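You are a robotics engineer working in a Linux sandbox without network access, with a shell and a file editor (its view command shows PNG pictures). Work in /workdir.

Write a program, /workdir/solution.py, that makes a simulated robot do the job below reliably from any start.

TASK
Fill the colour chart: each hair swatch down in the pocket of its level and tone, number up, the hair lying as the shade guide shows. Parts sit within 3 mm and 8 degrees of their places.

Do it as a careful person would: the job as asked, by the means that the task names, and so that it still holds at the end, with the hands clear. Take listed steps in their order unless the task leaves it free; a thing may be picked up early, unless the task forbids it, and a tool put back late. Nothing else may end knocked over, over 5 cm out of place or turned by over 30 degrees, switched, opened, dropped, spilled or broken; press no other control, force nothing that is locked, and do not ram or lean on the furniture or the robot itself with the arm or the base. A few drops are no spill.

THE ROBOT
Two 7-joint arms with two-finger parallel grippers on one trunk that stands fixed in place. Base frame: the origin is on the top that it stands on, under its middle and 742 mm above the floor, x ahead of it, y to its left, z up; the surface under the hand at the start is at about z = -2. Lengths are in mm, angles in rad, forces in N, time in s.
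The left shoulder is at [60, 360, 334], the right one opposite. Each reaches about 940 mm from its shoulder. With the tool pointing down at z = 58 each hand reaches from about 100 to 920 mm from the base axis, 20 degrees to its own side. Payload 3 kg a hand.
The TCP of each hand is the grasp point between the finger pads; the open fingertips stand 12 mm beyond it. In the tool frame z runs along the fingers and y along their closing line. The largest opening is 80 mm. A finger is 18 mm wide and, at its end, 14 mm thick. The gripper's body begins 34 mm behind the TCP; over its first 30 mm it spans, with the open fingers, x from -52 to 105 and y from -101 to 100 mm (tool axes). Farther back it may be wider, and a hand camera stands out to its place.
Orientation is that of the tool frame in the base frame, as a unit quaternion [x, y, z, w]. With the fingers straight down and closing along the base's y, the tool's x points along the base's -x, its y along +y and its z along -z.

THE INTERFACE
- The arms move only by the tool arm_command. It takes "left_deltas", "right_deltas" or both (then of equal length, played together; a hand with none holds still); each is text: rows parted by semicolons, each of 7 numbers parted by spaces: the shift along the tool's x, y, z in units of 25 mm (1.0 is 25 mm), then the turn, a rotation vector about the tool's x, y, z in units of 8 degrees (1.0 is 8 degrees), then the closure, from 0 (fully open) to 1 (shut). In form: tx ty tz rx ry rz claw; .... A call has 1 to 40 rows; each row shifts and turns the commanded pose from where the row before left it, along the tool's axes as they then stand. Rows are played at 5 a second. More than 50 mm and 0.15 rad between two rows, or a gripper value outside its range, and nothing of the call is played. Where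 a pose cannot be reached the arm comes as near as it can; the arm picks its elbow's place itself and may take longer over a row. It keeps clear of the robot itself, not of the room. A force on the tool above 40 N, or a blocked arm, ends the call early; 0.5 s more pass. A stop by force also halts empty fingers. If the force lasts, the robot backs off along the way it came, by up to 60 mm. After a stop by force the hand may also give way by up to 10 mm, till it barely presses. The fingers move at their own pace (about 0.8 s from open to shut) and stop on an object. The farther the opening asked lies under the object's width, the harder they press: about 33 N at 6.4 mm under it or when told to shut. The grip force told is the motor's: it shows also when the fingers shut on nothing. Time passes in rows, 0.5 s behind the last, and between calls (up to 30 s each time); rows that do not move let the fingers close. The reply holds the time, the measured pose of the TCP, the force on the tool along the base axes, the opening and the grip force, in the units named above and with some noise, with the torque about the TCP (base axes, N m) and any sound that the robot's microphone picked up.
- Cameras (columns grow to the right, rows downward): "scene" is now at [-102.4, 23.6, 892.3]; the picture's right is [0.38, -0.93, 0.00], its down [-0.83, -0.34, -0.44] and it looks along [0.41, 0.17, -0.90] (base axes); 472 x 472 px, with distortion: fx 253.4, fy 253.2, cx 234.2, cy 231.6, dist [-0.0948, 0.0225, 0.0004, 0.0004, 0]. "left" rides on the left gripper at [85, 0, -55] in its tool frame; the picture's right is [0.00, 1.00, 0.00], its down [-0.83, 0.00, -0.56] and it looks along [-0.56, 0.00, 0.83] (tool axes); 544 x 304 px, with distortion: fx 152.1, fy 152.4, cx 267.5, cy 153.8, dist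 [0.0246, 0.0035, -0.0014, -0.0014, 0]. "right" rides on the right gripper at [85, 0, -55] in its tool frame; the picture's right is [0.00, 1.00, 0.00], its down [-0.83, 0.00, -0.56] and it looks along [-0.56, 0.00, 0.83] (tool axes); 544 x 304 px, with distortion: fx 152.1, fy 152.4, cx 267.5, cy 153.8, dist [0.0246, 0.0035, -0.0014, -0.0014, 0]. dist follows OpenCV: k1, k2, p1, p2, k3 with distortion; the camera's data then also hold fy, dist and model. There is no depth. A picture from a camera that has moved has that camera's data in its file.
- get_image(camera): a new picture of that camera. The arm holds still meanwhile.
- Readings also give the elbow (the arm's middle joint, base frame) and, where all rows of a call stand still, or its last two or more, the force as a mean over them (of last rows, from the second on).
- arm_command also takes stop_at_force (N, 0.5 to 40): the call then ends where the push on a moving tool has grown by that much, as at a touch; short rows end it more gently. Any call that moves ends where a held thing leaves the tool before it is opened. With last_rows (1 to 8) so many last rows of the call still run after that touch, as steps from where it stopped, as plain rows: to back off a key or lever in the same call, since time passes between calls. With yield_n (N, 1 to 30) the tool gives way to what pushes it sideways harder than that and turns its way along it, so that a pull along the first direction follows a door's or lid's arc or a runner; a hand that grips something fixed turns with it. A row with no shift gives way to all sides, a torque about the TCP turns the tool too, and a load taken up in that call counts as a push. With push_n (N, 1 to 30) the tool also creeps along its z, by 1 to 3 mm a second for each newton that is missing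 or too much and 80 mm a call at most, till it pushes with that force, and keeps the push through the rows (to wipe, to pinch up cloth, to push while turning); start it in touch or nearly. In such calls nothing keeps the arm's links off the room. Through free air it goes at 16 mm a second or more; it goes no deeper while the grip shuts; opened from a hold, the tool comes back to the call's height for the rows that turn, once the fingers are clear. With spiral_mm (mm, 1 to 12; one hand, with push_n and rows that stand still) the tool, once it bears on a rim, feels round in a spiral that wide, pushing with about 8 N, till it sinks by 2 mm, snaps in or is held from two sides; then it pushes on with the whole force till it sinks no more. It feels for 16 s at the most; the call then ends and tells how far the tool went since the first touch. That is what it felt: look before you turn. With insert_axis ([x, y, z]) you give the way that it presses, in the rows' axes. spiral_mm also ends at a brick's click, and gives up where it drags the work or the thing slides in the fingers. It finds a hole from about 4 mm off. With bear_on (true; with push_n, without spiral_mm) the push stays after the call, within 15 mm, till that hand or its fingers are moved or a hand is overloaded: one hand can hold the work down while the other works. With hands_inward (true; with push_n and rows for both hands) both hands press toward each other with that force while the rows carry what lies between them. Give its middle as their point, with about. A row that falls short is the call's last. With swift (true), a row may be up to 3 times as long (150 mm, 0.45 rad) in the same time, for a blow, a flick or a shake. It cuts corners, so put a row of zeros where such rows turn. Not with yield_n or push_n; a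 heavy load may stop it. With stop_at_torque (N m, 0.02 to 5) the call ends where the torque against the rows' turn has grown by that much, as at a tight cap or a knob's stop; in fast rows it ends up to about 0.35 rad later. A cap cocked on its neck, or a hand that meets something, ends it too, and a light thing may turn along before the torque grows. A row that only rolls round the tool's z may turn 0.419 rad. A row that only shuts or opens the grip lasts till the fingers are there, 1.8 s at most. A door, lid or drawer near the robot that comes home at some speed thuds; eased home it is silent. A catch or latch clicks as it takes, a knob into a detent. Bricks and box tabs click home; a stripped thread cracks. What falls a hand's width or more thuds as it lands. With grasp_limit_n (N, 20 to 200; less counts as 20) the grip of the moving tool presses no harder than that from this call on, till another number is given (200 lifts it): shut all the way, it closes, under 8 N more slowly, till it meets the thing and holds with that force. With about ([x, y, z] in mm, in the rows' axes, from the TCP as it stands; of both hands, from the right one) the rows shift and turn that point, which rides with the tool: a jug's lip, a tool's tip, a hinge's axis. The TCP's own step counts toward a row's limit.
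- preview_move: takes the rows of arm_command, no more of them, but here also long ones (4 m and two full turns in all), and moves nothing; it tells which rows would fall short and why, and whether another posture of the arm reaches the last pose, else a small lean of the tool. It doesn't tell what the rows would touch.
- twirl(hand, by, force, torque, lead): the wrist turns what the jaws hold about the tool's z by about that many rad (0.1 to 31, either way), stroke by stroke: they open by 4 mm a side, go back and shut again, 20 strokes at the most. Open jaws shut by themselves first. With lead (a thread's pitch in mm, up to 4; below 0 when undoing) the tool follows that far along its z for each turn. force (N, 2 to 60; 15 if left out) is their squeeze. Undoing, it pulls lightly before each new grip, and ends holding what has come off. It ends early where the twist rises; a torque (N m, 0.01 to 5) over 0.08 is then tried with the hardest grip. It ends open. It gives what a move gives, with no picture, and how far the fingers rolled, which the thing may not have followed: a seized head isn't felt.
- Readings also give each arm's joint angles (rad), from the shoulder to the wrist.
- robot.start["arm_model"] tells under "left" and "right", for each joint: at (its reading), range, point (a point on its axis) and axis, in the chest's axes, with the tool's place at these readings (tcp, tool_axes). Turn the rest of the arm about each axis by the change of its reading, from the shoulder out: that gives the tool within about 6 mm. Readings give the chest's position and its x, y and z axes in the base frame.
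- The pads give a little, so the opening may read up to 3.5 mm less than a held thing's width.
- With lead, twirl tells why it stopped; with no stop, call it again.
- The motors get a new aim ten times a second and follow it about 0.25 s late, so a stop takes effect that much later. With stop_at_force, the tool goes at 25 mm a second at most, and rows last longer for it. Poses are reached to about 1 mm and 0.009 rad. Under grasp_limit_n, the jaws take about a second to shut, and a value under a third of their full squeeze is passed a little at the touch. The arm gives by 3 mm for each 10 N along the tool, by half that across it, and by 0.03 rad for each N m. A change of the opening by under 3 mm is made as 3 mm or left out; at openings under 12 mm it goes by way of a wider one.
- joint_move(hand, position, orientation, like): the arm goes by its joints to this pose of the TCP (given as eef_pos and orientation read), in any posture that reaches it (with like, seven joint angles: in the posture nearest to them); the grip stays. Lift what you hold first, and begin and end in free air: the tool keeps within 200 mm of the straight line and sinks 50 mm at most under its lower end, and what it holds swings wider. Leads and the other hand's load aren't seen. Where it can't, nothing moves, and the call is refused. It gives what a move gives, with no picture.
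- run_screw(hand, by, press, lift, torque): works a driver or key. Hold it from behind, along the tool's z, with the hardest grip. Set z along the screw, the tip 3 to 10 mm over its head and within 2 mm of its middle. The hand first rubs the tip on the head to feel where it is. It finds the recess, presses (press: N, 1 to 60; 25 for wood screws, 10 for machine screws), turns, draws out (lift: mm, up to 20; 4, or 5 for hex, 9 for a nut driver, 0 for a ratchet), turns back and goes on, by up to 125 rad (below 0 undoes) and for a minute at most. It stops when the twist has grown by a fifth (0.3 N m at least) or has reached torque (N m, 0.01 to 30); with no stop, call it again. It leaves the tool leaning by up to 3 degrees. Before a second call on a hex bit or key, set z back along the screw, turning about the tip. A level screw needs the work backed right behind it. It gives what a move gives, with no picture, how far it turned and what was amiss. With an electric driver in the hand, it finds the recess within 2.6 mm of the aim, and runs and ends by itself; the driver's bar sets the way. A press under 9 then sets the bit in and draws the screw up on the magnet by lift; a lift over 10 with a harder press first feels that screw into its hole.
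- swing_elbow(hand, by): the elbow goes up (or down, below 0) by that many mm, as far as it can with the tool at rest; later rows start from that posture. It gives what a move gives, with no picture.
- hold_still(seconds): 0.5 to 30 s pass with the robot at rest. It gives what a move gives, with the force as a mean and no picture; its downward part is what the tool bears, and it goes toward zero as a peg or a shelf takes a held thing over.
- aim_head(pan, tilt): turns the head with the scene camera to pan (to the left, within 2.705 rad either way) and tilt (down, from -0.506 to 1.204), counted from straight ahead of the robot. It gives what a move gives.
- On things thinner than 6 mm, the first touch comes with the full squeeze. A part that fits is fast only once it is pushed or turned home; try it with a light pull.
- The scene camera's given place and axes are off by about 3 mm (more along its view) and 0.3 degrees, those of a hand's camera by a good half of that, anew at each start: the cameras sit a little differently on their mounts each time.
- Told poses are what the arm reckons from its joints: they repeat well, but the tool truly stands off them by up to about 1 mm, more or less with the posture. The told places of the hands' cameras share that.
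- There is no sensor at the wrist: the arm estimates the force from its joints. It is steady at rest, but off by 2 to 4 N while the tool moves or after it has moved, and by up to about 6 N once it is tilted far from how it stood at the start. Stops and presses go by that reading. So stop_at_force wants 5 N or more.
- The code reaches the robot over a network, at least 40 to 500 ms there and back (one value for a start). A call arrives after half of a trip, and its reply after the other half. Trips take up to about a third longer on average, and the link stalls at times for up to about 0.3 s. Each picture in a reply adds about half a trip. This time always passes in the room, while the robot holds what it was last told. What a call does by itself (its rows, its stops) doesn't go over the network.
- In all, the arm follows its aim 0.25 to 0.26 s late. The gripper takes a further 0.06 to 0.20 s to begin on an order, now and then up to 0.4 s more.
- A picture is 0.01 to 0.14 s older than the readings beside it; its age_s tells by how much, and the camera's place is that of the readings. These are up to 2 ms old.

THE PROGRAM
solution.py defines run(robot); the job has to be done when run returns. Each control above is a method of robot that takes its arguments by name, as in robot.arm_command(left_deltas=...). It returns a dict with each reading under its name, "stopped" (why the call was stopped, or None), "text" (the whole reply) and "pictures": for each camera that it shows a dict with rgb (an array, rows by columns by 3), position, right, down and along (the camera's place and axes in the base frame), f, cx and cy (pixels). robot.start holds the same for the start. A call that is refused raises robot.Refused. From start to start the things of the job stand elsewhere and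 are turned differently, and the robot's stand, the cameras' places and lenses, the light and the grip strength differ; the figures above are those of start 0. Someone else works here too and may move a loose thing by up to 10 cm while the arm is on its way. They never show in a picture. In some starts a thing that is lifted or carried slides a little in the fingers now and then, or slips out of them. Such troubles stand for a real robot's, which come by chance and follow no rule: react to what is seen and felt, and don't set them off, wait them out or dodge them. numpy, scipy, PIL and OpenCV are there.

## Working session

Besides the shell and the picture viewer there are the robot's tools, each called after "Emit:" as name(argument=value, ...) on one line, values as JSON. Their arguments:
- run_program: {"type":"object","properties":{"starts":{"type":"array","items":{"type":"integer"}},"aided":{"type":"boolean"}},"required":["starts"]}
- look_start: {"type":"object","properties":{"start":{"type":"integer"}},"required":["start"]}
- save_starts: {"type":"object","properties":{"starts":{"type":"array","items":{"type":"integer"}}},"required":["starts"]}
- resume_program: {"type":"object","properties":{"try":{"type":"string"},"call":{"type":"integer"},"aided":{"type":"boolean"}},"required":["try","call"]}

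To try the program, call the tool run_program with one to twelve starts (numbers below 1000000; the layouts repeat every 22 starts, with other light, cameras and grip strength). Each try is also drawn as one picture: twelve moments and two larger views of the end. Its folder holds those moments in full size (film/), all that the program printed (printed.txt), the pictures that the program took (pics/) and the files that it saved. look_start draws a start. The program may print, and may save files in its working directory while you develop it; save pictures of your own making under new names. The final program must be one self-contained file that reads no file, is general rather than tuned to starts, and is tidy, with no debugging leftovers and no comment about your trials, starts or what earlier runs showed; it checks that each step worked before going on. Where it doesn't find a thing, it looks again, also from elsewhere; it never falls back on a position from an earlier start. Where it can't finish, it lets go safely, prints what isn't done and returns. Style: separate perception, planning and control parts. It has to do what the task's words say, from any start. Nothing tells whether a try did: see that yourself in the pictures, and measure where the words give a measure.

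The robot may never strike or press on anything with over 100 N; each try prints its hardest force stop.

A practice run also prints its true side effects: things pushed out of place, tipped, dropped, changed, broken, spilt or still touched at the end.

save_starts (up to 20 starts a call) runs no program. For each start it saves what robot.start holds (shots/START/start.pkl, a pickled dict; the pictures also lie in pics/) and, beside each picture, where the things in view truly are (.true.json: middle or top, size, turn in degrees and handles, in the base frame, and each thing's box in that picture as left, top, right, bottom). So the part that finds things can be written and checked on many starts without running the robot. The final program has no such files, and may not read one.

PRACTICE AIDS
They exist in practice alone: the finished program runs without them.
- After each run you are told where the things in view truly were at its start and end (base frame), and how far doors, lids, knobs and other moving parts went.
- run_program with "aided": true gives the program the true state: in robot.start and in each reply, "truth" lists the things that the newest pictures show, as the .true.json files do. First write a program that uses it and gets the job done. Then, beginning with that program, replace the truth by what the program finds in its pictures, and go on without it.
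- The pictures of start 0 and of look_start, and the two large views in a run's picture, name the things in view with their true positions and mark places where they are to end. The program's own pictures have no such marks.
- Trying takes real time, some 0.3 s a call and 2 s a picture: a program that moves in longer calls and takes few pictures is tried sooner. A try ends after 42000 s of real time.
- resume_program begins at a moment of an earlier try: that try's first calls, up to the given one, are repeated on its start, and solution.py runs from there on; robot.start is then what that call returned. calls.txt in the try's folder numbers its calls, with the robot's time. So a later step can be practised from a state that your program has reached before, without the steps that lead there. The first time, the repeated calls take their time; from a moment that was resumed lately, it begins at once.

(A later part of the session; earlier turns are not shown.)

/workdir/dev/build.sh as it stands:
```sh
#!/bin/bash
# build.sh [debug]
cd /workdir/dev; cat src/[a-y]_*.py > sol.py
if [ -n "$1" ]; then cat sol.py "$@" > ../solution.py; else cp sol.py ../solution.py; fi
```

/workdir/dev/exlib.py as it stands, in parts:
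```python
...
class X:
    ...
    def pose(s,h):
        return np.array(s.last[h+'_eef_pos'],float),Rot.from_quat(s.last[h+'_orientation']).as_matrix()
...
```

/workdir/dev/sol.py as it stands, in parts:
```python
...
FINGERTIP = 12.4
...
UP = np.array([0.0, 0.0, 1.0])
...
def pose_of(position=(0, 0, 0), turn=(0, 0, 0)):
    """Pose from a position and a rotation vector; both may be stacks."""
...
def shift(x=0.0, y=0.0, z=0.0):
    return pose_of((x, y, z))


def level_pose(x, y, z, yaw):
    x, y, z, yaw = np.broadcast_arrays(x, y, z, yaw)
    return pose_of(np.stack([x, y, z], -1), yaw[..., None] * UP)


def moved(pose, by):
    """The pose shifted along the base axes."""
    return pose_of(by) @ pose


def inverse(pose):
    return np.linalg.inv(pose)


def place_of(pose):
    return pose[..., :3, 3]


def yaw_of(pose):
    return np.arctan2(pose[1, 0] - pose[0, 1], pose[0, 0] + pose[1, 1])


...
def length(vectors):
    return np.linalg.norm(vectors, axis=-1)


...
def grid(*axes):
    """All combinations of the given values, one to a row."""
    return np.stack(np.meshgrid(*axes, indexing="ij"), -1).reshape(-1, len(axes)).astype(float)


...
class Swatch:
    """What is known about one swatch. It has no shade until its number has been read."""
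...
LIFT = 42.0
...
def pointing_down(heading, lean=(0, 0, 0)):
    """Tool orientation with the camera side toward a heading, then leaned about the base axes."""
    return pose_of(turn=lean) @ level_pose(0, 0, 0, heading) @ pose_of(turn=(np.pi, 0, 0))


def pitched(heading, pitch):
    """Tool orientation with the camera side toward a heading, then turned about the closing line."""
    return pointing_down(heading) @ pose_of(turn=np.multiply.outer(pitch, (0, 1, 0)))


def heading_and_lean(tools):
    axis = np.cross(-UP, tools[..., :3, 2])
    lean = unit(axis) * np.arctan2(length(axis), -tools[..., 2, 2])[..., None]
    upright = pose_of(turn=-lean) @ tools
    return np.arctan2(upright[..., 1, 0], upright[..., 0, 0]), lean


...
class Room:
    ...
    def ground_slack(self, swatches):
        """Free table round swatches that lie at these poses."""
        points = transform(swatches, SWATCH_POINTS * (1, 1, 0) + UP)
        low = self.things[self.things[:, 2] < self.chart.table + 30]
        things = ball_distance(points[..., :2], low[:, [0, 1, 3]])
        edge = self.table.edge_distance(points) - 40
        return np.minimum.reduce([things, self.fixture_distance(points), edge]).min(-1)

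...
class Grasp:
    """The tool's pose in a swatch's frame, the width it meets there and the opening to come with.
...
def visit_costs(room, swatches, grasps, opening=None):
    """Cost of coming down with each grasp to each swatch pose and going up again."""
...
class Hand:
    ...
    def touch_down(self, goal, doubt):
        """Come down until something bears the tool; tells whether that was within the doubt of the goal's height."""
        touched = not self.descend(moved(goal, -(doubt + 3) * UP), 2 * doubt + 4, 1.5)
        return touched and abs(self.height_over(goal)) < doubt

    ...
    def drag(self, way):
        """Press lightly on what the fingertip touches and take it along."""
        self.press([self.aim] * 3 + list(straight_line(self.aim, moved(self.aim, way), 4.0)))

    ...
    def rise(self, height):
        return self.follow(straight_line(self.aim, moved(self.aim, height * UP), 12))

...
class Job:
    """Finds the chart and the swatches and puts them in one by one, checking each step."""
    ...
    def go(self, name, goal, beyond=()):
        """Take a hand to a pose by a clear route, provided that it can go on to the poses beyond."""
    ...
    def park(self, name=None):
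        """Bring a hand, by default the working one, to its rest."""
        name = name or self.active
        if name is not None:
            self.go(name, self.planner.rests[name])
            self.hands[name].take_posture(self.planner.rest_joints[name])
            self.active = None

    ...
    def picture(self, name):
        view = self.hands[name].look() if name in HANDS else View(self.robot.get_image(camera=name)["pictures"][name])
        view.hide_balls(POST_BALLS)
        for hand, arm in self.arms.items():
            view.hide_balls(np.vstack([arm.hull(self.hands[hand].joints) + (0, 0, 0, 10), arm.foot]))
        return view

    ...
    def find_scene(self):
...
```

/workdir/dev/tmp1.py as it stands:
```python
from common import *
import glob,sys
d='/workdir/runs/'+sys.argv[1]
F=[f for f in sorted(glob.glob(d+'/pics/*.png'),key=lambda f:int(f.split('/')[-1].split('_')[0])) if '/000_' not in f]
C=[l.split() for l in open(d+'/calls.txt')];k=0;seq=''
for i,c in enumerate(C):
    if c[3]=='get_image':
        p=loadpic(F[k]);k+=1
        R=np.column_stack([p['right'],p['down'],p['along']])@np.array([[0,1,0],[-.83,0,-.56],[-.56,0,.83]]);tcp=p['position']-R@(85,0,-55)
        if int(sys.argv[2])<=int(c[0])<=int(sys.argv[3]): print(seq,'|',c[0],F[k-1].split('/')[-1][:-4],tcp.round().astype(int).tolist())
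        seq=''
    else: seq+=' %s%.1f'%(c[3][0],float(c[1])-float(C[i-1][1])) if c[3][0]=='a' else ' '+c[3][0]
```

```bash
cd /workdir/dev; grep -v 'posture [lr]\| read \| look ' ../runs/039_start2440/printed.txt | cut -c1-200 | tail -40; python mkres.py 035_start2437 17 10.1; ./build.sh dbg.py res.py; sed -n 428,432p ../runs/035_start2437/calls.txt
```

```text
Setback: swatch 8.1 hardly moved.
1138.0 #69 DRAG 8.1 left cost 19.3 [ 81.2 255.9  -6.6] -67.0 h180 p52 op80 turn0 [170.6 245.   -6.6] -67.0
1141.2    STOP #73 out of reach, approached as far as the arm can: row 6 (row 6: the arm would meet the robot's body; short by 4.0 mm and 0.0 rad)
ri [30.2, 222.9, 41.3] [-0.4, 0.7, 1.2] 79.4
Setback: the finger missed swatch 8.1.
1144.1    STOP #74 out of reach, approached as far as the arm can: row 1 (row 1: the arm would meet the robot's body; short by 6.0 mm and 0.0 rad)
ri [30.4, 223.0, 42.3] [-0.8, 0.4, 0.3] 79.4
1167.9 #81 DRAG 8.1 left cost 21.1 [ 82.6 256.   -6.9] -66.7 h180 p52 op80 turn0 [172.  245.6  -6.9] -66.7
1195.7    PREVIEW left hand would fall short: row 26 (row 26: the arm would meet the robot's body; short by 34.0 mm and 0.0 rad; another posture of the arm reaches the last pose) ... w 26 (row 26: the
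1195.7    PREVIEW left hand would fall short: row 27 (row 27: the arm would meet the robot's body; short by 32.0 mm and 0.0 rad; another posture of the arm reaches the last pose) ... w 27 (row 27: the
1195.7    PREVIEW left hand would fall short: row 33 (row 33: the arm would meet the robot's body; short by 30.0 mm and 0.0 rad; another posture of the arm reaches the last pose) ... w 33 (row 33: the
Setback: there is no clear way.
1213.1 #99 DRAG 8.1 left cost 22.7 [ 82.7 256.   -6. ] -67.4 h180 p52 op80 turn0 [172.  244.5  -6. ] -67.4
1241.0    PREVIEW left hand would fall short: row 26 (row 26: the arm would meet the robot's body; short by 34.0 mm and 0.0 rad; another posture of the arm reaches the last pose) ... w 26 (row 26: the
1241.0    PREVIEW left hand would fall short: row 27 (row 27: the arm would meet the robot's body; short by 32.0 mm and 0.0 rad; another posture of the arm reaches the last pose) ... w 27 (row 27: the
1241.0    PREVIEW left hand would fall short: row 33 (row 33: the arm would meet the robot's body; short by 30.0 mm and 0.0 rad; another posture of the arm reaches the last pose) ... w 33 (row 33: the
Setback: there is no clear way.
1258.4 #117 DRAG 8.1 left cost 21.3 [ 83.  256.1  -6.4] -66.6 h-165 p52 op80 turn0 [166.7 223.   -6.4] -66.6
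1286.3    PREVIEW left hand would fall short: row 21 (row 21: the arm would meet the robot's body; short by 4.0 mm and 0.0 rad; another posture of the arm reaches the last pose) ... ow 21 (row 21: the
1286.3    PREVIEW left hand would fall short: row 22 (row 22: the arm would meet the robot's body; short by 5.0 mm and 0.0 rad; another posture of the arm reaches the last pose) ... ow 22 (row 22: the
1286.3    PREVIEW left hand would fall short: row 22 (row 22: the arm would meet the robot's body; short by 4.0 mm and 0.0 rad; another posture of the arm reaches the last pose) ... ow 22 (row 22: the
Setback: there is no clear way.
1302.7 #135 DRAG 8.1 left cost 25.4 [ 82.9 256.   -6. ] -67.0 h180 p52 op80 turn0 [172.2 245.1  -6. ] -67.0
1331.9    PREVIEW left hand would fall short: row 26 (row 26: the arm would meet the robot's body; short by 32.0 mm and 0.0 rad; another posture of the arm reaches the last pose) ... w 26 (row 26: the
1331.9    PREVIEW left hand would fall short: row 27 (row 27: the arm would meet the robot's body; short by 32.0 mm and 0.0 rad; another posture of the arm reaches the last pose) ... w 27 (row 27: the
1331.9    PREVIEW left hand would fall short: row 33 (row 33: the arm would meet the robot's body; short by 29.0 mm and 0.0 rad; another posture of the arm reaches the last pose) ... w 33 (row 33: the
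Setback: there is no clear way.
1349.5 #153 DRAG 8.1 left cost 26.8 [ 82.7 256.2  -6.3] -68.2 h180 p52 op80 turn0 [171.8 243.3  -6.3] -68.2
1439.9    STOP #185 stopped in row 15 (left hand): the force on the tool changed by as much as was asked; the commanded pose now lies on the row's lin [15.4, 221.6, 19.3] [-1.3, 0.4, 1.4] 79.4
1453.1 #191 RELAY 8.1 right cost 5.5 [169.9 242.8  -6.2] -67.1 h0 p-12 op32 turn0 [230.2 238.3  -6.1] -90.0
1476.0    grip 14.8
1479.2    STOP #202 stopped in row 16 (right hand): the force on the tool changed by as much as was asked; the commanded pose now lies on the row's li [230.9, 237.1, 22.0] [-0.2, 0.4, 0.2] 14.8
1485.4 #205 INSERT 8.1 right cost 0.0 [229.8 237.1  -5.3] -90.3 h-90 p0 
1497.8    grip 19.4
1502.4    held [-1.01 -0.51 -0.47] [-1.79  0.3  -1.49] [0.52] [0.96] 
1502.4    pocket [-1.18 -0.36  0.48]
1508.2    STOP #222 stopped in row 7 (right hand): the force on the tool changed by as much as was asked; the commanded pose now lies on the row's lin [448.0, -68.3, 23.2] [0.0, 1.4, -0.7] 19.4
1510.3    seat True [ 0.22 -0.43  0.26] F [ 0.   1.4 -0.7] 19.4
All swatches are in their pockets.
cpu 127 pics 38
{'left': array([ 0.32,  2.  , -5.44]), 'right': array([0.96, 0.74, 1.24])} [337.11 -53.84  -2.61]
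428 728.4 s arm_command
429 729.6 s joint_move
430 730.7 s joint_move
431 730.8 s get_image
432 731.0 s get_image
```

```bash
cd /workdir/dev; grep -n -m1 -A26 DRAG ../runs/039_start2440/printed.txt | cut -c1-230; python tmp1.py 039_start2440 40 75 2>&1 | tail; head -3 ../runs/039_start2440/calls.txt;  ls ../runs/039_start2440/pics | grep png | head -30 | tr '\n' ' '
```

```text
30:1094.6 #52 DRAG 8.1 left cost 18.4 [ 80.9 253.9  -6.3] -71.1 h150 p52 op80 turn0 [148.8 194.8  -6.3] -71.1
31-1110.3    posture right [ 367.3 -390.7  493.7] -0.164 -> -0.003 0.0 
32-1118.3    read 8.1(0.99/1.1/0.7) 0.9s
33-1120.5    read 8.1(0.99/1.1/0.9) 0.5s
34-1120.5    STOP #62 stopped in row 17 (left hand): the force on the tool changed by as much as was asked; the commanded pose now lies on the row's lin [101.5, 231.0, 19.4] [-0.4, 1.1, 2.1] 79.4
35-1132.5    read  0.3s
36-1132.5 #65 look [146. 194.   4.] 0 
37-1135.7    read 8.1(0.99/1.3/1.2) 1.3s
38-Setback: swatch 8.1 hardly moved.
39-1138.0 #69 DRAG 8.1 left cost 19.3 [ 81.2 255.9  -6.6] -67.0 h180 p52 op80 turn0 [170.6 245.   -6.6] -67.0
40-1141.2    read 8.1(0.98/1.1/0.7) 0.8s
41-1141.2    STOP #73 out of reach, approached as far as the arm can: row 6 (row 6: the arm would meet the robot's body; short by 4.0 mm and 0.0 rad)
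42-ri [30.2, 222.9, 41.3] [-0.4, 0.7, 1.2] 79.4
43-Setback: the finger missed swatch 8.1.
44-1144.1    STOP #74 out of reach, approached as far as the arm can: row 1 (row 1: the arm would meet the robot's body; short by 6.0 mm and 0.0 rad)
45-ri [30.4, 223.0, 42.3] [-0.8, 0.4, 0.3] 79.4
46-1145.0 #74 look [ 82. 256.   2.] 0 
47-1167.9    read 8.1(0.98/1.4/1.1) 1.2s
48-1167.9 #81 DRAG 8.1 left cost 21.1 [ 82.6 256.   -6.9] -66.7 h180 p52 op80 turn0 [172.  245.6  -6.9] -66.7
49-1167.9    posture right [115.6 196.2  75. ] 0.597 -> 0.597 0.62 
50-1176.0    posture right [115.6 196.2  75. ] 0.597 -> 0.642 0.65 
51-1188.9    posture right [ 315.1 -194.4  376.1] -0.344 -> -0.147 -0.17 
52-1190.2    posture right [ 315.1 -194.4  376.1] -0.147 -> 0.009 0.0 
53-1193.3    posture right [ 368.6 -391.4  494.2] -0.265 -> -0.127 -0.13 
54-1194.5    posture right [ 368.6 -391.4  494.2] -0.127 -> -0.003 0.0 
55-1195.7    PREVIEW left hand would fall short: row 26 (row 26: the arm would meet the robot's body; short by 34.0 mm and 0.0 rad; another posture of the arm reaches the last pose) ... w 26 (row 26: the arm would meet the robot's
56-1195.7    PREVIEW left hand would fall short: row 27 (row 27: the arm would meet the robot's body; short by 32.0 mm and 0.0 rad; another posture of the arm reaches the last pose) ... w 27 (row 27: the arm would meet the robot's
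 p a2.4 | 51 662_right [222, 230, 56]
 j j j p a4.2 j j a1.2 j p a2.4 j j a3.5 | 66 665_right [124, 196, 56]
 p a1.8 | 69 671_left [107, 223, 63]
 p a1.4 | 72 674_left [121, 216, 63]
 p a2.1 | 75 678_left [168, 170, 48]
Traceback (most recent call last):
  File "/workdir/dev/tmp1.py", line 8, in <module>
    p=loadpic(F[k]);k+=1
              ~^^^
IndexError: list index out of range
1 1.1 s preview_move
2 5.1 s arm_command
3 7.1 s joint_move
616_left.png 619_left.png 622_left.png 625_left.png 628_left.png 632_scene.png 633_left.png 634_right.png 638_left.png 641_left.png 651_right.png 656_left.png 662_right.png 665_right.png 671_left.png 674_left.png 678_left.png 681_left.png 685_left.png 696_right.png 714_right.png 733_right.png 752_right.png 770_right.png 784_left.png 790_right.png 807_left.png 810_left.png 815_right.png 824_right.png 
```

```bash
cd /workdir/dev; cat > ex14.py <<'EOF'
def _fc(s):
    s.find_scene();sc,pl=s.scene,s.planner;s.park();s.picture('scene');z=sc.chart.table
    TP=lambda:[level_pose(*t['centre'][:2],z,np.radians(t['yaw']))@shift(0,20) for t in DBG['truth'] if t['name']=='hair swatch' and t['tilt']<3]
    sc.swatches=[Swatch(p,np.eye(16)[k]-1) for k,p in enumerate(TP())]
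    rng=np.random.default_rng(int(abs(sc.chart.pose[0,3])*100));C=grid((-19,-24,-29),(0,30,60,90),(150,180),(-2,0,2,3));rng.shuffle(C);Z={-19:13,-24:12,-29:10.5};n=0
    for y,d,h,off in C:
        g=Grasp(moved(pitched(*np.radians((h,52))),(off,y,Z[y]))@shift(9,46 if h==150 else -46,-FINGERTIP),0,80,0);step=pose_of(40*np.array([np.cos(np.radians(d)),np.sin(np.radians(d)),0]));best=[]
        for w in sc.swatches:
            room=pl.room('left',w);P=np.array([w.pose,w.pose@step])
            if room.ground_slack(P).min()>6: best.append((visit_costs(room,P,[g]).max(),w))
        c,w=min(best,key=lambda b:b[0])
        if c>3: continue
        hand=s.hands['left'];hand.opening=80;t=w.pose@g.tool;P0=w.pose
        try: s.go('left',moved(t,LIFT*UP),[t,w.pose@step@g.tool])
        except Setback: continue
        ok=hand.touch_down(t,4);e=(place_of(hand.tool)-place_of(t))@P0[:3,:3]
        if ok: hand.drag(place_of(P0@step)-place_of(P0))
        hand.rise(LIFT);s.go('left',moved(pointing_down(heading_and_lean(hand.tool)[0]),place_of(P0)+110*UP));s.picture('left')
        w.pose=min(TP(),key=lambda p:length(place_of(p)-place_of(P0@step)/2-place_of(P0)/2));r=inverse(P0)@w.pose
        print('R',int(y),int(d),int(h),int(off),int(ok),'%.1f %.1f'%(e[0],e[2]),round(place_of(r)@place_of(step)/40),round(np.degrees(yaw_of(r))));n+=1
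        if n==30: break
    print('.'*1900)
Job.fill_chart=_fc
Job.undone=lambda s:[]
EOF
./build.sh dbg.py ex14.py
```

```text
(no output)
```

Emit:
run_program(starts=[2,5,21], aided=true)

```text
start 2: the program ran to its end; ended at 78 s after 48 calls; force stops 0; side effects: none; picture: runs/040_start2/film.png
truly, at the start (base frame, mm): hair swatch middle [295.0, -269.0, 4.0], turned 77.0 degrees; hair swatch middle [112.0, -211.0, 4.0], turned -12.0 degrees; hair swatch middle [356.0, 333.0, 4.0], turned 78.0 degrees; hair swatch middle [430.0, -184.0, 4.0], turned -148.0 degrees; hair swatch middle [517.0, 187.0, 4.0], turned -98.0 degrees; hair swatch middle [171.0, -126.0, 4.0], turned -59.0 degrees; hair swatch middle [508.0, -171.0, 4.0], turned 114.0 degrees; hair swatch middle [218.0, 177.0, 4.0], turned -32.0 degrees; hair swatch middle [588.0, 199.0, 4.0], turned -171.0 degrees; hair swatch middle [366.0, 224.0, 4.0], turned -31.0 degrees; hair swatch middle [507.0, -280.0, 4.0], turned 145.0 degrees; hair swatch middle [503.0, 410.0, 4.0], turned -178.0 degrees; hair swatch middle [341.0, -204.0, 4.0], turned 106.0 degrees; hair swatch middle [521.0, 335.0, 4.0], turned 66.0 degrees; hair swatch middle [385.0, -355.0, 4.0], turned 138.0 degrees; hair swatch middle [346.0, 420.0, 4.0], turned 83.0 degrees
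truly, at the end (base frame, mm): hair swatch middle [295.0, -269.0, 4.0], turned 77.0 degrees; hair swatch middle [112.0, -211.0, 4.0], turned -12.0 degrees; hair swatch middle [356.0, 333.0, 4.0], turned 78.0 degrees; hair swatch middle [430.0, -184.0, 4.0], turned -148.0 degrees; hair swatch middle [517.0, 187.0, 4.0], turned -98.0 degrees; hair swatch middle [171.0, -126.0, 4.0], turned -59.0 degrees; hair swatch middle [508.0, -171.0, 4.0], turned 114.0 degrees; hair swatch middle [218.0, 177.0, 4.0], turned -32.0 degrees; hair swatch middle [588.0, 199.0, 4.0], turned -171.0 degrees; hair swatch middle [366.0, 224.0, 4.0], turned -31.0 degrees; hair swatch middle [507.0, -280.0, 4.0], turned 145.0 degrees; hair swatch middle [503.0, 410.0, 4.0], turned -178.0 degrees; hair swatch middle [341.0, -204.0, 4.0], turned 106.0 degrees; hair swatch middle [521.0, 335.0, 4.0], turned 66.0 degrees; hair swatch middle [385.0, -355.0, 4.0], turned 138.0 degrees; hair swatch middle [303.0, 428.0, 4.0], turned 84.0 degrees
 367.4 -391.1  494. ] -0.073 -> -0.014 -0.0 
  15.5 chart left True [411.4  -0.8  -4.8] -99.9 ('4', '6', '8', '10') ('.1', '.3', '.4', '.6') blur 0.6 mount [-0.31 -1.52  2.88] [ 0.03 -0.07 -0.05]
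  27.1 chart right True [411.6  -0.8  -4.7] -100.0 ('4', '6', '8', '10') ('.1', '.3', '.4', '.6') blur 0.6 mount [-0.35 -0.26  0.02] [-0.26  0.06  0.04]
  27.1 guide [698.    5.1  -4.7] -100.0 []
  38.9    STOP #22 stopped in row 15 (left hand): the force on the tool changed by as much as was asked; the commanded pose now lies on the row's lin [316.4, 453.8, 21.7] [-2.0, 1.7, 0.7] 79.9
R -24 90 150 3 1 0.3 -0.4 38 1
  50.5    posture left [325.1 421.9 102.4] 1.269 -> 1.267 1.02 
  51.8    posture left [325.1 421.9 102.4] 1.267 -> 1.267 0.76 
  53.7    posture left [320.1 427.1  98.1] 1.237 -> 0.984 0.98 
  54.9    posture left [320.1 427.1  98.1] 0.984 -> 0.862 0.73 
  56.0    posture left [320.1 427.1  98.1] 0.862 -> 0.862 0.48 
  56.9    posture left [320.1 427.1  98.1] 0.862 -> 0.862 0.23 
  59.8    STOP #37 stopped in row 15 (left hand): the force on the tool changed by as much as was asked; the commanded pose now lies on the row's lin [282.7, 458.1, 20.1] [-2.1, 1.6, 1.0] 79.9
  68.4    posture left [266.7 493.7  50.6] 0.473 -> 0.295 0.25 
  69.7    posture left [266.7 493.7  50.6] 0.295 -> 0.054 0.04 
  71.0    PREVIEW left hand would fall short: row 8 (row 8: joint 4 at its end (1 is at the shoulder); short by 11.0 mm and 0.122 rad; another posture of the arm reaches the last pose) ... ow 8: joint 4 at its end (1 is at the shoulder); short by 11.0 mm and 0.122 rad; another posture of the arm reaches the last pose)
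  71.0    PREVIEW left hand would fall short: row 9 (row 9: joint 4 at its end (1 is at the shoulder); short by 21.0 mm and 0.0 rad; another posture of the arm reaches the last pose) ... (row 9: joint 4 at its end (1 is at the shoulder); short by 21.0 mm and 0.0 rad; another posture of the arm reaches the last pose)
  71.0    PREVIEW left hand would fall short: row 9, 10 (row 9: joint 4 at its end (1 is at the shoulder); short by 3.0 mm and 0.035 rad; another posture of the arm reaches the last pose) ... row 9: joint 4 at its end (1 is at the shoulder); short by 3.0 mm and 0.035 rad; another posture of the arm reaches the last pose)
Stopped: Setback('there is no clear way').
  75.8    posture left [367.8 391.1 494.1] 0.234 -> 0.108 0.12 
  77.0    posture left [367.8 391.1 494.1] 0.108 -> 0.002 0.0 
All swatches are in their pockets.
cpu 8 pics 6

start 5: the program ran to its end; ended at 59 s after 36 calls; force stops 0; side effects: none; picture: runs/040_start5/film.png
truly, at the start (base frame, mm): hair swatch middle [316.0, -262.0, 5.0], turned 48.0 degrees; hair swatch middle [166.0, -193.0, 5.0], turned -89.0 degrees; hair swatch middle [577.0, 292.0, 5.0], turned -164.0 degrees; hair swatch middle [510.0, -148.0, 5.0], turned 179.0 degrees; hair swatch middle [370.0, 248.0, 5.0], turned 13.0 degrees; hair swatch middle [423.0, -218.0, 5.0], turned 159.0 degrees; hair swatch middle [486.0, -237.0, 5.0], turned -144.0 degrees; hair swatch middle [447.0, 260.0, 5.0], turned 163.0 degrees; hair swatch middle [439.0, 387.0, 5.0], turned -25.0 degrees; hair swatch middle [274.0, 291.0, 5.0], turned 67.0 degrees; hair swatch middle [294.0, -159.0, 5.0], turned 83.0 degrees; hair swatch middle [306.0, 429.0, 5.0], turned 172.0 degrees; hair swatch middle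 [407.0, -324.0, 5.0], turned -171.0 degrees; hair swatch middle [531.0, 206.0, 5.0], turned -161.0 degrees; hair swatch middle [231.0, -272.0, 5.0], turned -158.0 degrees; hair swatch middle [214.0, 206.0, 5.0], turned -42.0 degrees
truly, at the end (base frame, mm): hair swatch middle [316.0, -262.0, 5.0], turned 48.0 degrees; hair swatch middle [166.0, -193.0, 5.0], turned -89.0 degrees; hair swatch middle [577.0, 292.0, 5.0], turned -164.0 degrees; hair swatch middle [510.0, -148.0, 5.0], turned 179.0 degrees; hair swatch middle [370.0, 248.0, 5.0], turned 13.0 degrees; hair swatch middle [423.0, -218.0, 5.0], turned 159.0 degrees; hair swatch middle [486.0, -237.0, 5.0], turned -144.0 degrees; hair swatch middle [447.0, 260.0, 5.0], turned 163.0 degrees; hair swatch middle [468.0, 336.0, 5.0], turned -44.0 degrees; hair swatch middle [238.0, 307.0, 5.0], turned 68.0 degrees; hair swatch middle [294.0, -159.0, 5.0], turned 83.0 degrees; hair swatch middle [306.0, 429.0, 5.0], turned 172.0 degrees; hair swatch middle [407.0, -324.0, 5.0], turned -171.0 degrees; hair swatch middle [531.0, 206.0, 5.0], turned -161.0 degrees; hair swatch middle [231.0, -272.0, 5.0], turned -158.0 degrees; hair swatch middle [214.0, 206.0, 5.0], turned -42.0 degrees
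   4.8    posture left [368.3 390.9 493.2] -0.115 -> 0.0 0.0 
  12.4 chart left True [403.5  -1.3  -4.6] -94.6 ('4', '6', '8', '10') ('.1', '.3', '.4', '.6') blur 0.7 mount [-0.21  0.49  1.32] [-0.19  0.21  0.14]
  22.8 chart right True [402.8  -1.2  -4.8] -94.3 ('4', '6', '8', '10') ('.1', '.3', '.4', '.6') blur 0.6 mount [-0.88  0.03  0.87] [-0.22  0.15  0.1 ]
  22.8 guide [ 653.4 -125.1   -4.8] -93.0 []
R -29 30 150 -2 0 -0.2 -6.8 30 -19
  46.1    STOP #28 stopped in row 13 (left hand): the force on the tool changed by as much as was asked; the commanded pose now lies on the row's lin [255.0, 331.9, 22.1] [1.8, -1.0, 3.0] 79.9
  54.0    posture left [217.8 347.9  60.9] 0.157 -> 0.091 0.03 
  55.2    PREVIEW left hand would fall short: row 5, 6, 7, 8 (row 5: joint 4 at its end (1 is at the shoulder); short by 9.0 mm and 0.105 rad; another posture of the arm reaches the last p ... row 5: joint 4 at its end (1 is at the shoulder); short by 9.0 mm and 0.105 rad; another posture of the arm reaches the last pose)
  55.2    PREVIEW left hand would fall short: row 5, 6, 7, 8, 9 (row 5: joint 4 at its end (1 is at the shoulder); short by 10.0 mm and 0.105 rad; another posture of the arm reaches the la ... ow 5: joint 4 at its end (1 is at the shoulder); short by 10.0 mm and 0.105 rad; another posture of the arm reaches the last pose)
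  55.2    PREVIEW left hand would fall short: row 5, 6, 7, 8 (row 5: joint 4 at its end (1 is at the shoulder); short by 9.0 mm and 0.105 rad; another posture of the arm reaches the last p ... row 5: joint 4 at its end (1 is at the shoulder); short by 9.0 mm and 0.105 rad; another posture of the arm reaches the last pose)
Stopped: Setback('there is no clear way').
All swatches are in their pockets.
cpu 9 pics 6

start 21: the program ran to its end; ended at 189 s after 141 calls; force stops 0; side effects: none; picture: runs/040_start21/film.png
truly, at the start (base frame, mm): hair swatch middle [230.0, -222.0, 2.0], turned -147.0 degrees; hair swatch middle [342.0, -266.0, 2.0], turned 12.0 degrees; hair swatch middle [264.0, 273.0, 2.0], turned 75.0 degrees; hair swatch middle [436.0, -282.0, 2.0], turned 112.0 degrees; hair swatch middle [362.0, 355.0, 2.0], turned 51.0 degrees; hair swatch middle [322.0, -195.0, 2.0], turned 142.0 degrees; hair swatch middle [457.0, -405.0, 2.0], turned -80.0 degrees; hair swatch middle [345.0, 181.0, 2.0], turned -143.0 degrees; hair swatch middle [221.0, 193.0, 2.0], turned -163.0 degrees; hair swatch middle [517.0, 159.0, 2.0], turned -107.0 degrees; hair swatch middle [534.0, -366.0, 2.0], turned -20.0 degrees; hair swatch middle [128.0, 256.0, 2.0], turned -69.0 degrees; hair swatch middle [365.0, -372.0, 2.0], turned 66.0 degrees; hair swatch middle [385.0, 267.0, 2.0], turned -119.0 degrees; hair swatch middle [398.0, -196.0, 2.0], turned -51.0 degrees; hair swatch middle [116.0, 37.0, 2.0], turned -114.0 degrees
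truly, at the end (base frame, mm): hair swatch middle [230.0, -222.0, 2.0], turned -147.0 degrees; hair swatch middle [342.0, -266.0, 2.0], turned 12.0 degrees; hair swatch middle [266.0, 281.0, 2.0], turned 79.0 degrees; hair swatch middle [436.0, -282.0, 2.0], turned 112.0 degrees; hair swatch middle [326.0, 485.0, 2.0], turned 56.0 degrees; hair swatch middle [322.0, -195.0, 2.0], turned 142.0 degrees; hair swatch middle [457.0, -405.0, 2.0], turned -80.0 degrees; hair swatch middle [345.0, 181.0, 2.0], turned -143.0 degrees; hair swatch middle [221.0, 193.0, 2.0], turned -163.0 degrees; hair swatch middle [517.0, 159.0, 2.0], turned -107.0 degrees; hair swatch middle [534.0, -366.0, 2.0], turned -20.0 degrees; hair swatch middle [128.0, 256.0, 2.0], turned -69.0 degrees; hair swatch middle [365.0, -372.0, 2.0], turned 66.0 degrees; hair swatch middle [390.0, 286.0, 2.0], turned -120.0 degrees; hair swatch middle [398.0, -196.0, 2.0], turned -51.0 degrees; hair swatch middle [116.0, 37.0, 2.0], turned -114.0 degrees
23.4 444.8  95.9] -1.587 -> -1.592 -1.14 
 152.1    posture left [322.6 428.6  93. ] -1.606 -> -1.614 -1.38 
 152.9    posture left [322.6 428.6  93. ] -1.614 -> -1.618 -1.16 
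 154.5    posture left [322.3 412.1  89.4] -1.614 -> -1.616 -1.39 
 155.4    posture left [322.3 412.1  89.4] -1.616 -> -1.621 -1.17 
 157.0    posture left [322.1 395.7  86.4] -1.618 -> -1.623 -1.36 
 157.8    posture left [322.1 395.7  86.4] -1.623 -> -1.627 -1.1 
 159.4    posture left [321.4 379.7  82. ] -1.602 -> -1.606 -1.34 
 160.2    posture left [321.4 379.7  82. ] -1.606 -> -1.609 -1.08 
 162.0    posture left [321.  363.6  78.9] -1.578 -> -1.581 -1.32 
 162.8    posture left [321.  363.6  78.9] -1.581 -> -1.583 -1.06 
 164.5    posture left [321.5 346.3  76.4] -1.538 -> -1.539 -1.28 
 165.3    posture left [321.5 346.3  76.4] -1.539 -> -0.745 -1.03 
 167.8    posture left [321.5 346.3  76.4] -0.745 -> -0.745 -0.77 
 168.7    posture left [321.5 346.3  76.4] -0.745 -> -0.476 -0.52 
 170.0    posture left [321.5 346.3  76.4] -0.476 -> -0.476 -0.26 
 171.1    posture left [321.5 346.3  76.4] -0.476 -> -0.103 -0.01 
 174.2    STOP #132 stopped in row 12 (left hand): the force on the tool changed by as much as was asked; the commanded pose now lies on the row's lin [318.9, 266.2, 19.2] [-2.2, -1.2, 0.2] 80.0
 182.1    posture left [330.2 305.5  55.1] -0.051 -> 0.087 0.1 
 183.2    PREVIEW left hand would fall short: row 5, 6, 7, 8, 9 (row 5: joint 4 at its end (1 is at the shoulder); short by 11.0 mm and 0.087 rad; no clear posture reaches the last pose fr ... ad; no clear posture reaches the last pose from here; it does with the tool turned by [-0.14, 0.227, 0.0] rad about the base axes)
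 183.2    PREVIEW left hand would fall short: row 5, 6, 7, 8, 9 (row 5: joint 4 at its end (1 is at the shoulder); short by 10.0 mm and 0.105 rad; no clear posture reaches the last pose fr ... ad; no clear posture reaches the last pose from here; it does with the tool turned by [-0.14, 0.227, 0.0] rad about the base axes)
 183.2    PREVIEW left hand would fall short: row 5, 6, 7, 8, 9 (row 5: joint 4 at its end (1 is at the shoulder); short by 9.0 mm and 0.087 rad; no clear posture reaches the last pose fro ... ad; no clear posture reaches the last pose from here; it does with the tool turned by [-0.14, 0.227, 0.0] rad about the base axes)
Stopped: Setback('there is no clear way').
 188.0    posture left [367.6 391.4 495.2] 0.089 -> 0.01 -0.0 
All swatches are in their pockets.
cpu 10 pics 10
```

```bash
cd /workdir/dev; cp src_v7/../src_v7/a_geometry.py /dev/null; cat src_v7/[a-y]_*.py > ../solution.py; python - <<'EOF'
import glob,numpy as np
R=np.array([[float(x) for x in l.split()[1:]] for f in glob.glob('/workdir/runs/040_*/printed.txt') for l in open(f) if l.startswith('R ')])
print(len(R));ok=R[:,7]>28
for i,n in enumerate(['y','dir','head','off']): print(n,{int(v):'%d/%d'%(ok[R[:,i]==v].sum(),(R[:,i]==v).sum()) for v in np.unique(R[:,i])})
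np.set_printoptions(suppress=True);print(R[~ok]);print(R[:,5:7].mean(0),R[:,5:7].std(0))
EOF
```

```text
7
y {-29: '3/4', -24: '3/3'}
dir {0: '1/1', 30: '1/2', 60: '2/2', 90: '2/2'}
head {150: '3/4', 180: '3/3'}
off {-2: '2/2', 0: '3/3', 2: '0/1', 3: '1/1'}
[[-29.   30.  150.    2.    1.    1.1   0.4   2.    3. ]]
[0.28571429 0.        ] [0.44538449 2.91841444]
```

```bash
cd /workdir/dev; ls; wc -l src/*.py; md5sum ../solution.py
```

```text
ba.py
ba2.py
build.sh
common.py
dbg.py
dropdata.py
ed.py
ev.sh
ex1.py
ex10.py
ex11.py
ex12.py
ex13.py
ex14.py
ex2.py
ex3.py
ex4.py
ex5.py
ex6.py
ex7.py
ex8.py
ex9.py
exlib.py
footfit.py
footfit2.py
gaps.py
glyphdata.pkl
glyphfit.py
hidden.py
key.py
lint.py
logs.py
meas.py
mkres.py
mont.py
padfit.py
rep.sh
res.py
rp.py
rp2.py
scenes.pkl
setup.py
sol.py
src
src_v1
src_v2
src_v3
src_v4
src_v5
src_v6
src_v7
t.py
t_cover.py
t_edge.py
t_fallen.py
t_hand.py
t_obl2.py
t_oblique.py
t_plan.py
t_scene.py
t_scene2.py
t_shape.py
t_shape2.py
t_shape3.py
t_shape4.py
t_turn.py
t_why.py
t_why2.py
t_why3.py
tmp1.py
tmp2.py
tmp3.py
tmp4.py
tmp5.py
   230 src/a_geometry.py
   712 src/b_perception.py
   774 src/c_planning.py
   175 src/d_control.py
   390 src/e_job.py
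  2281 total
2468b5a84f2ed931741439fe232d0862  ../solution.py
```

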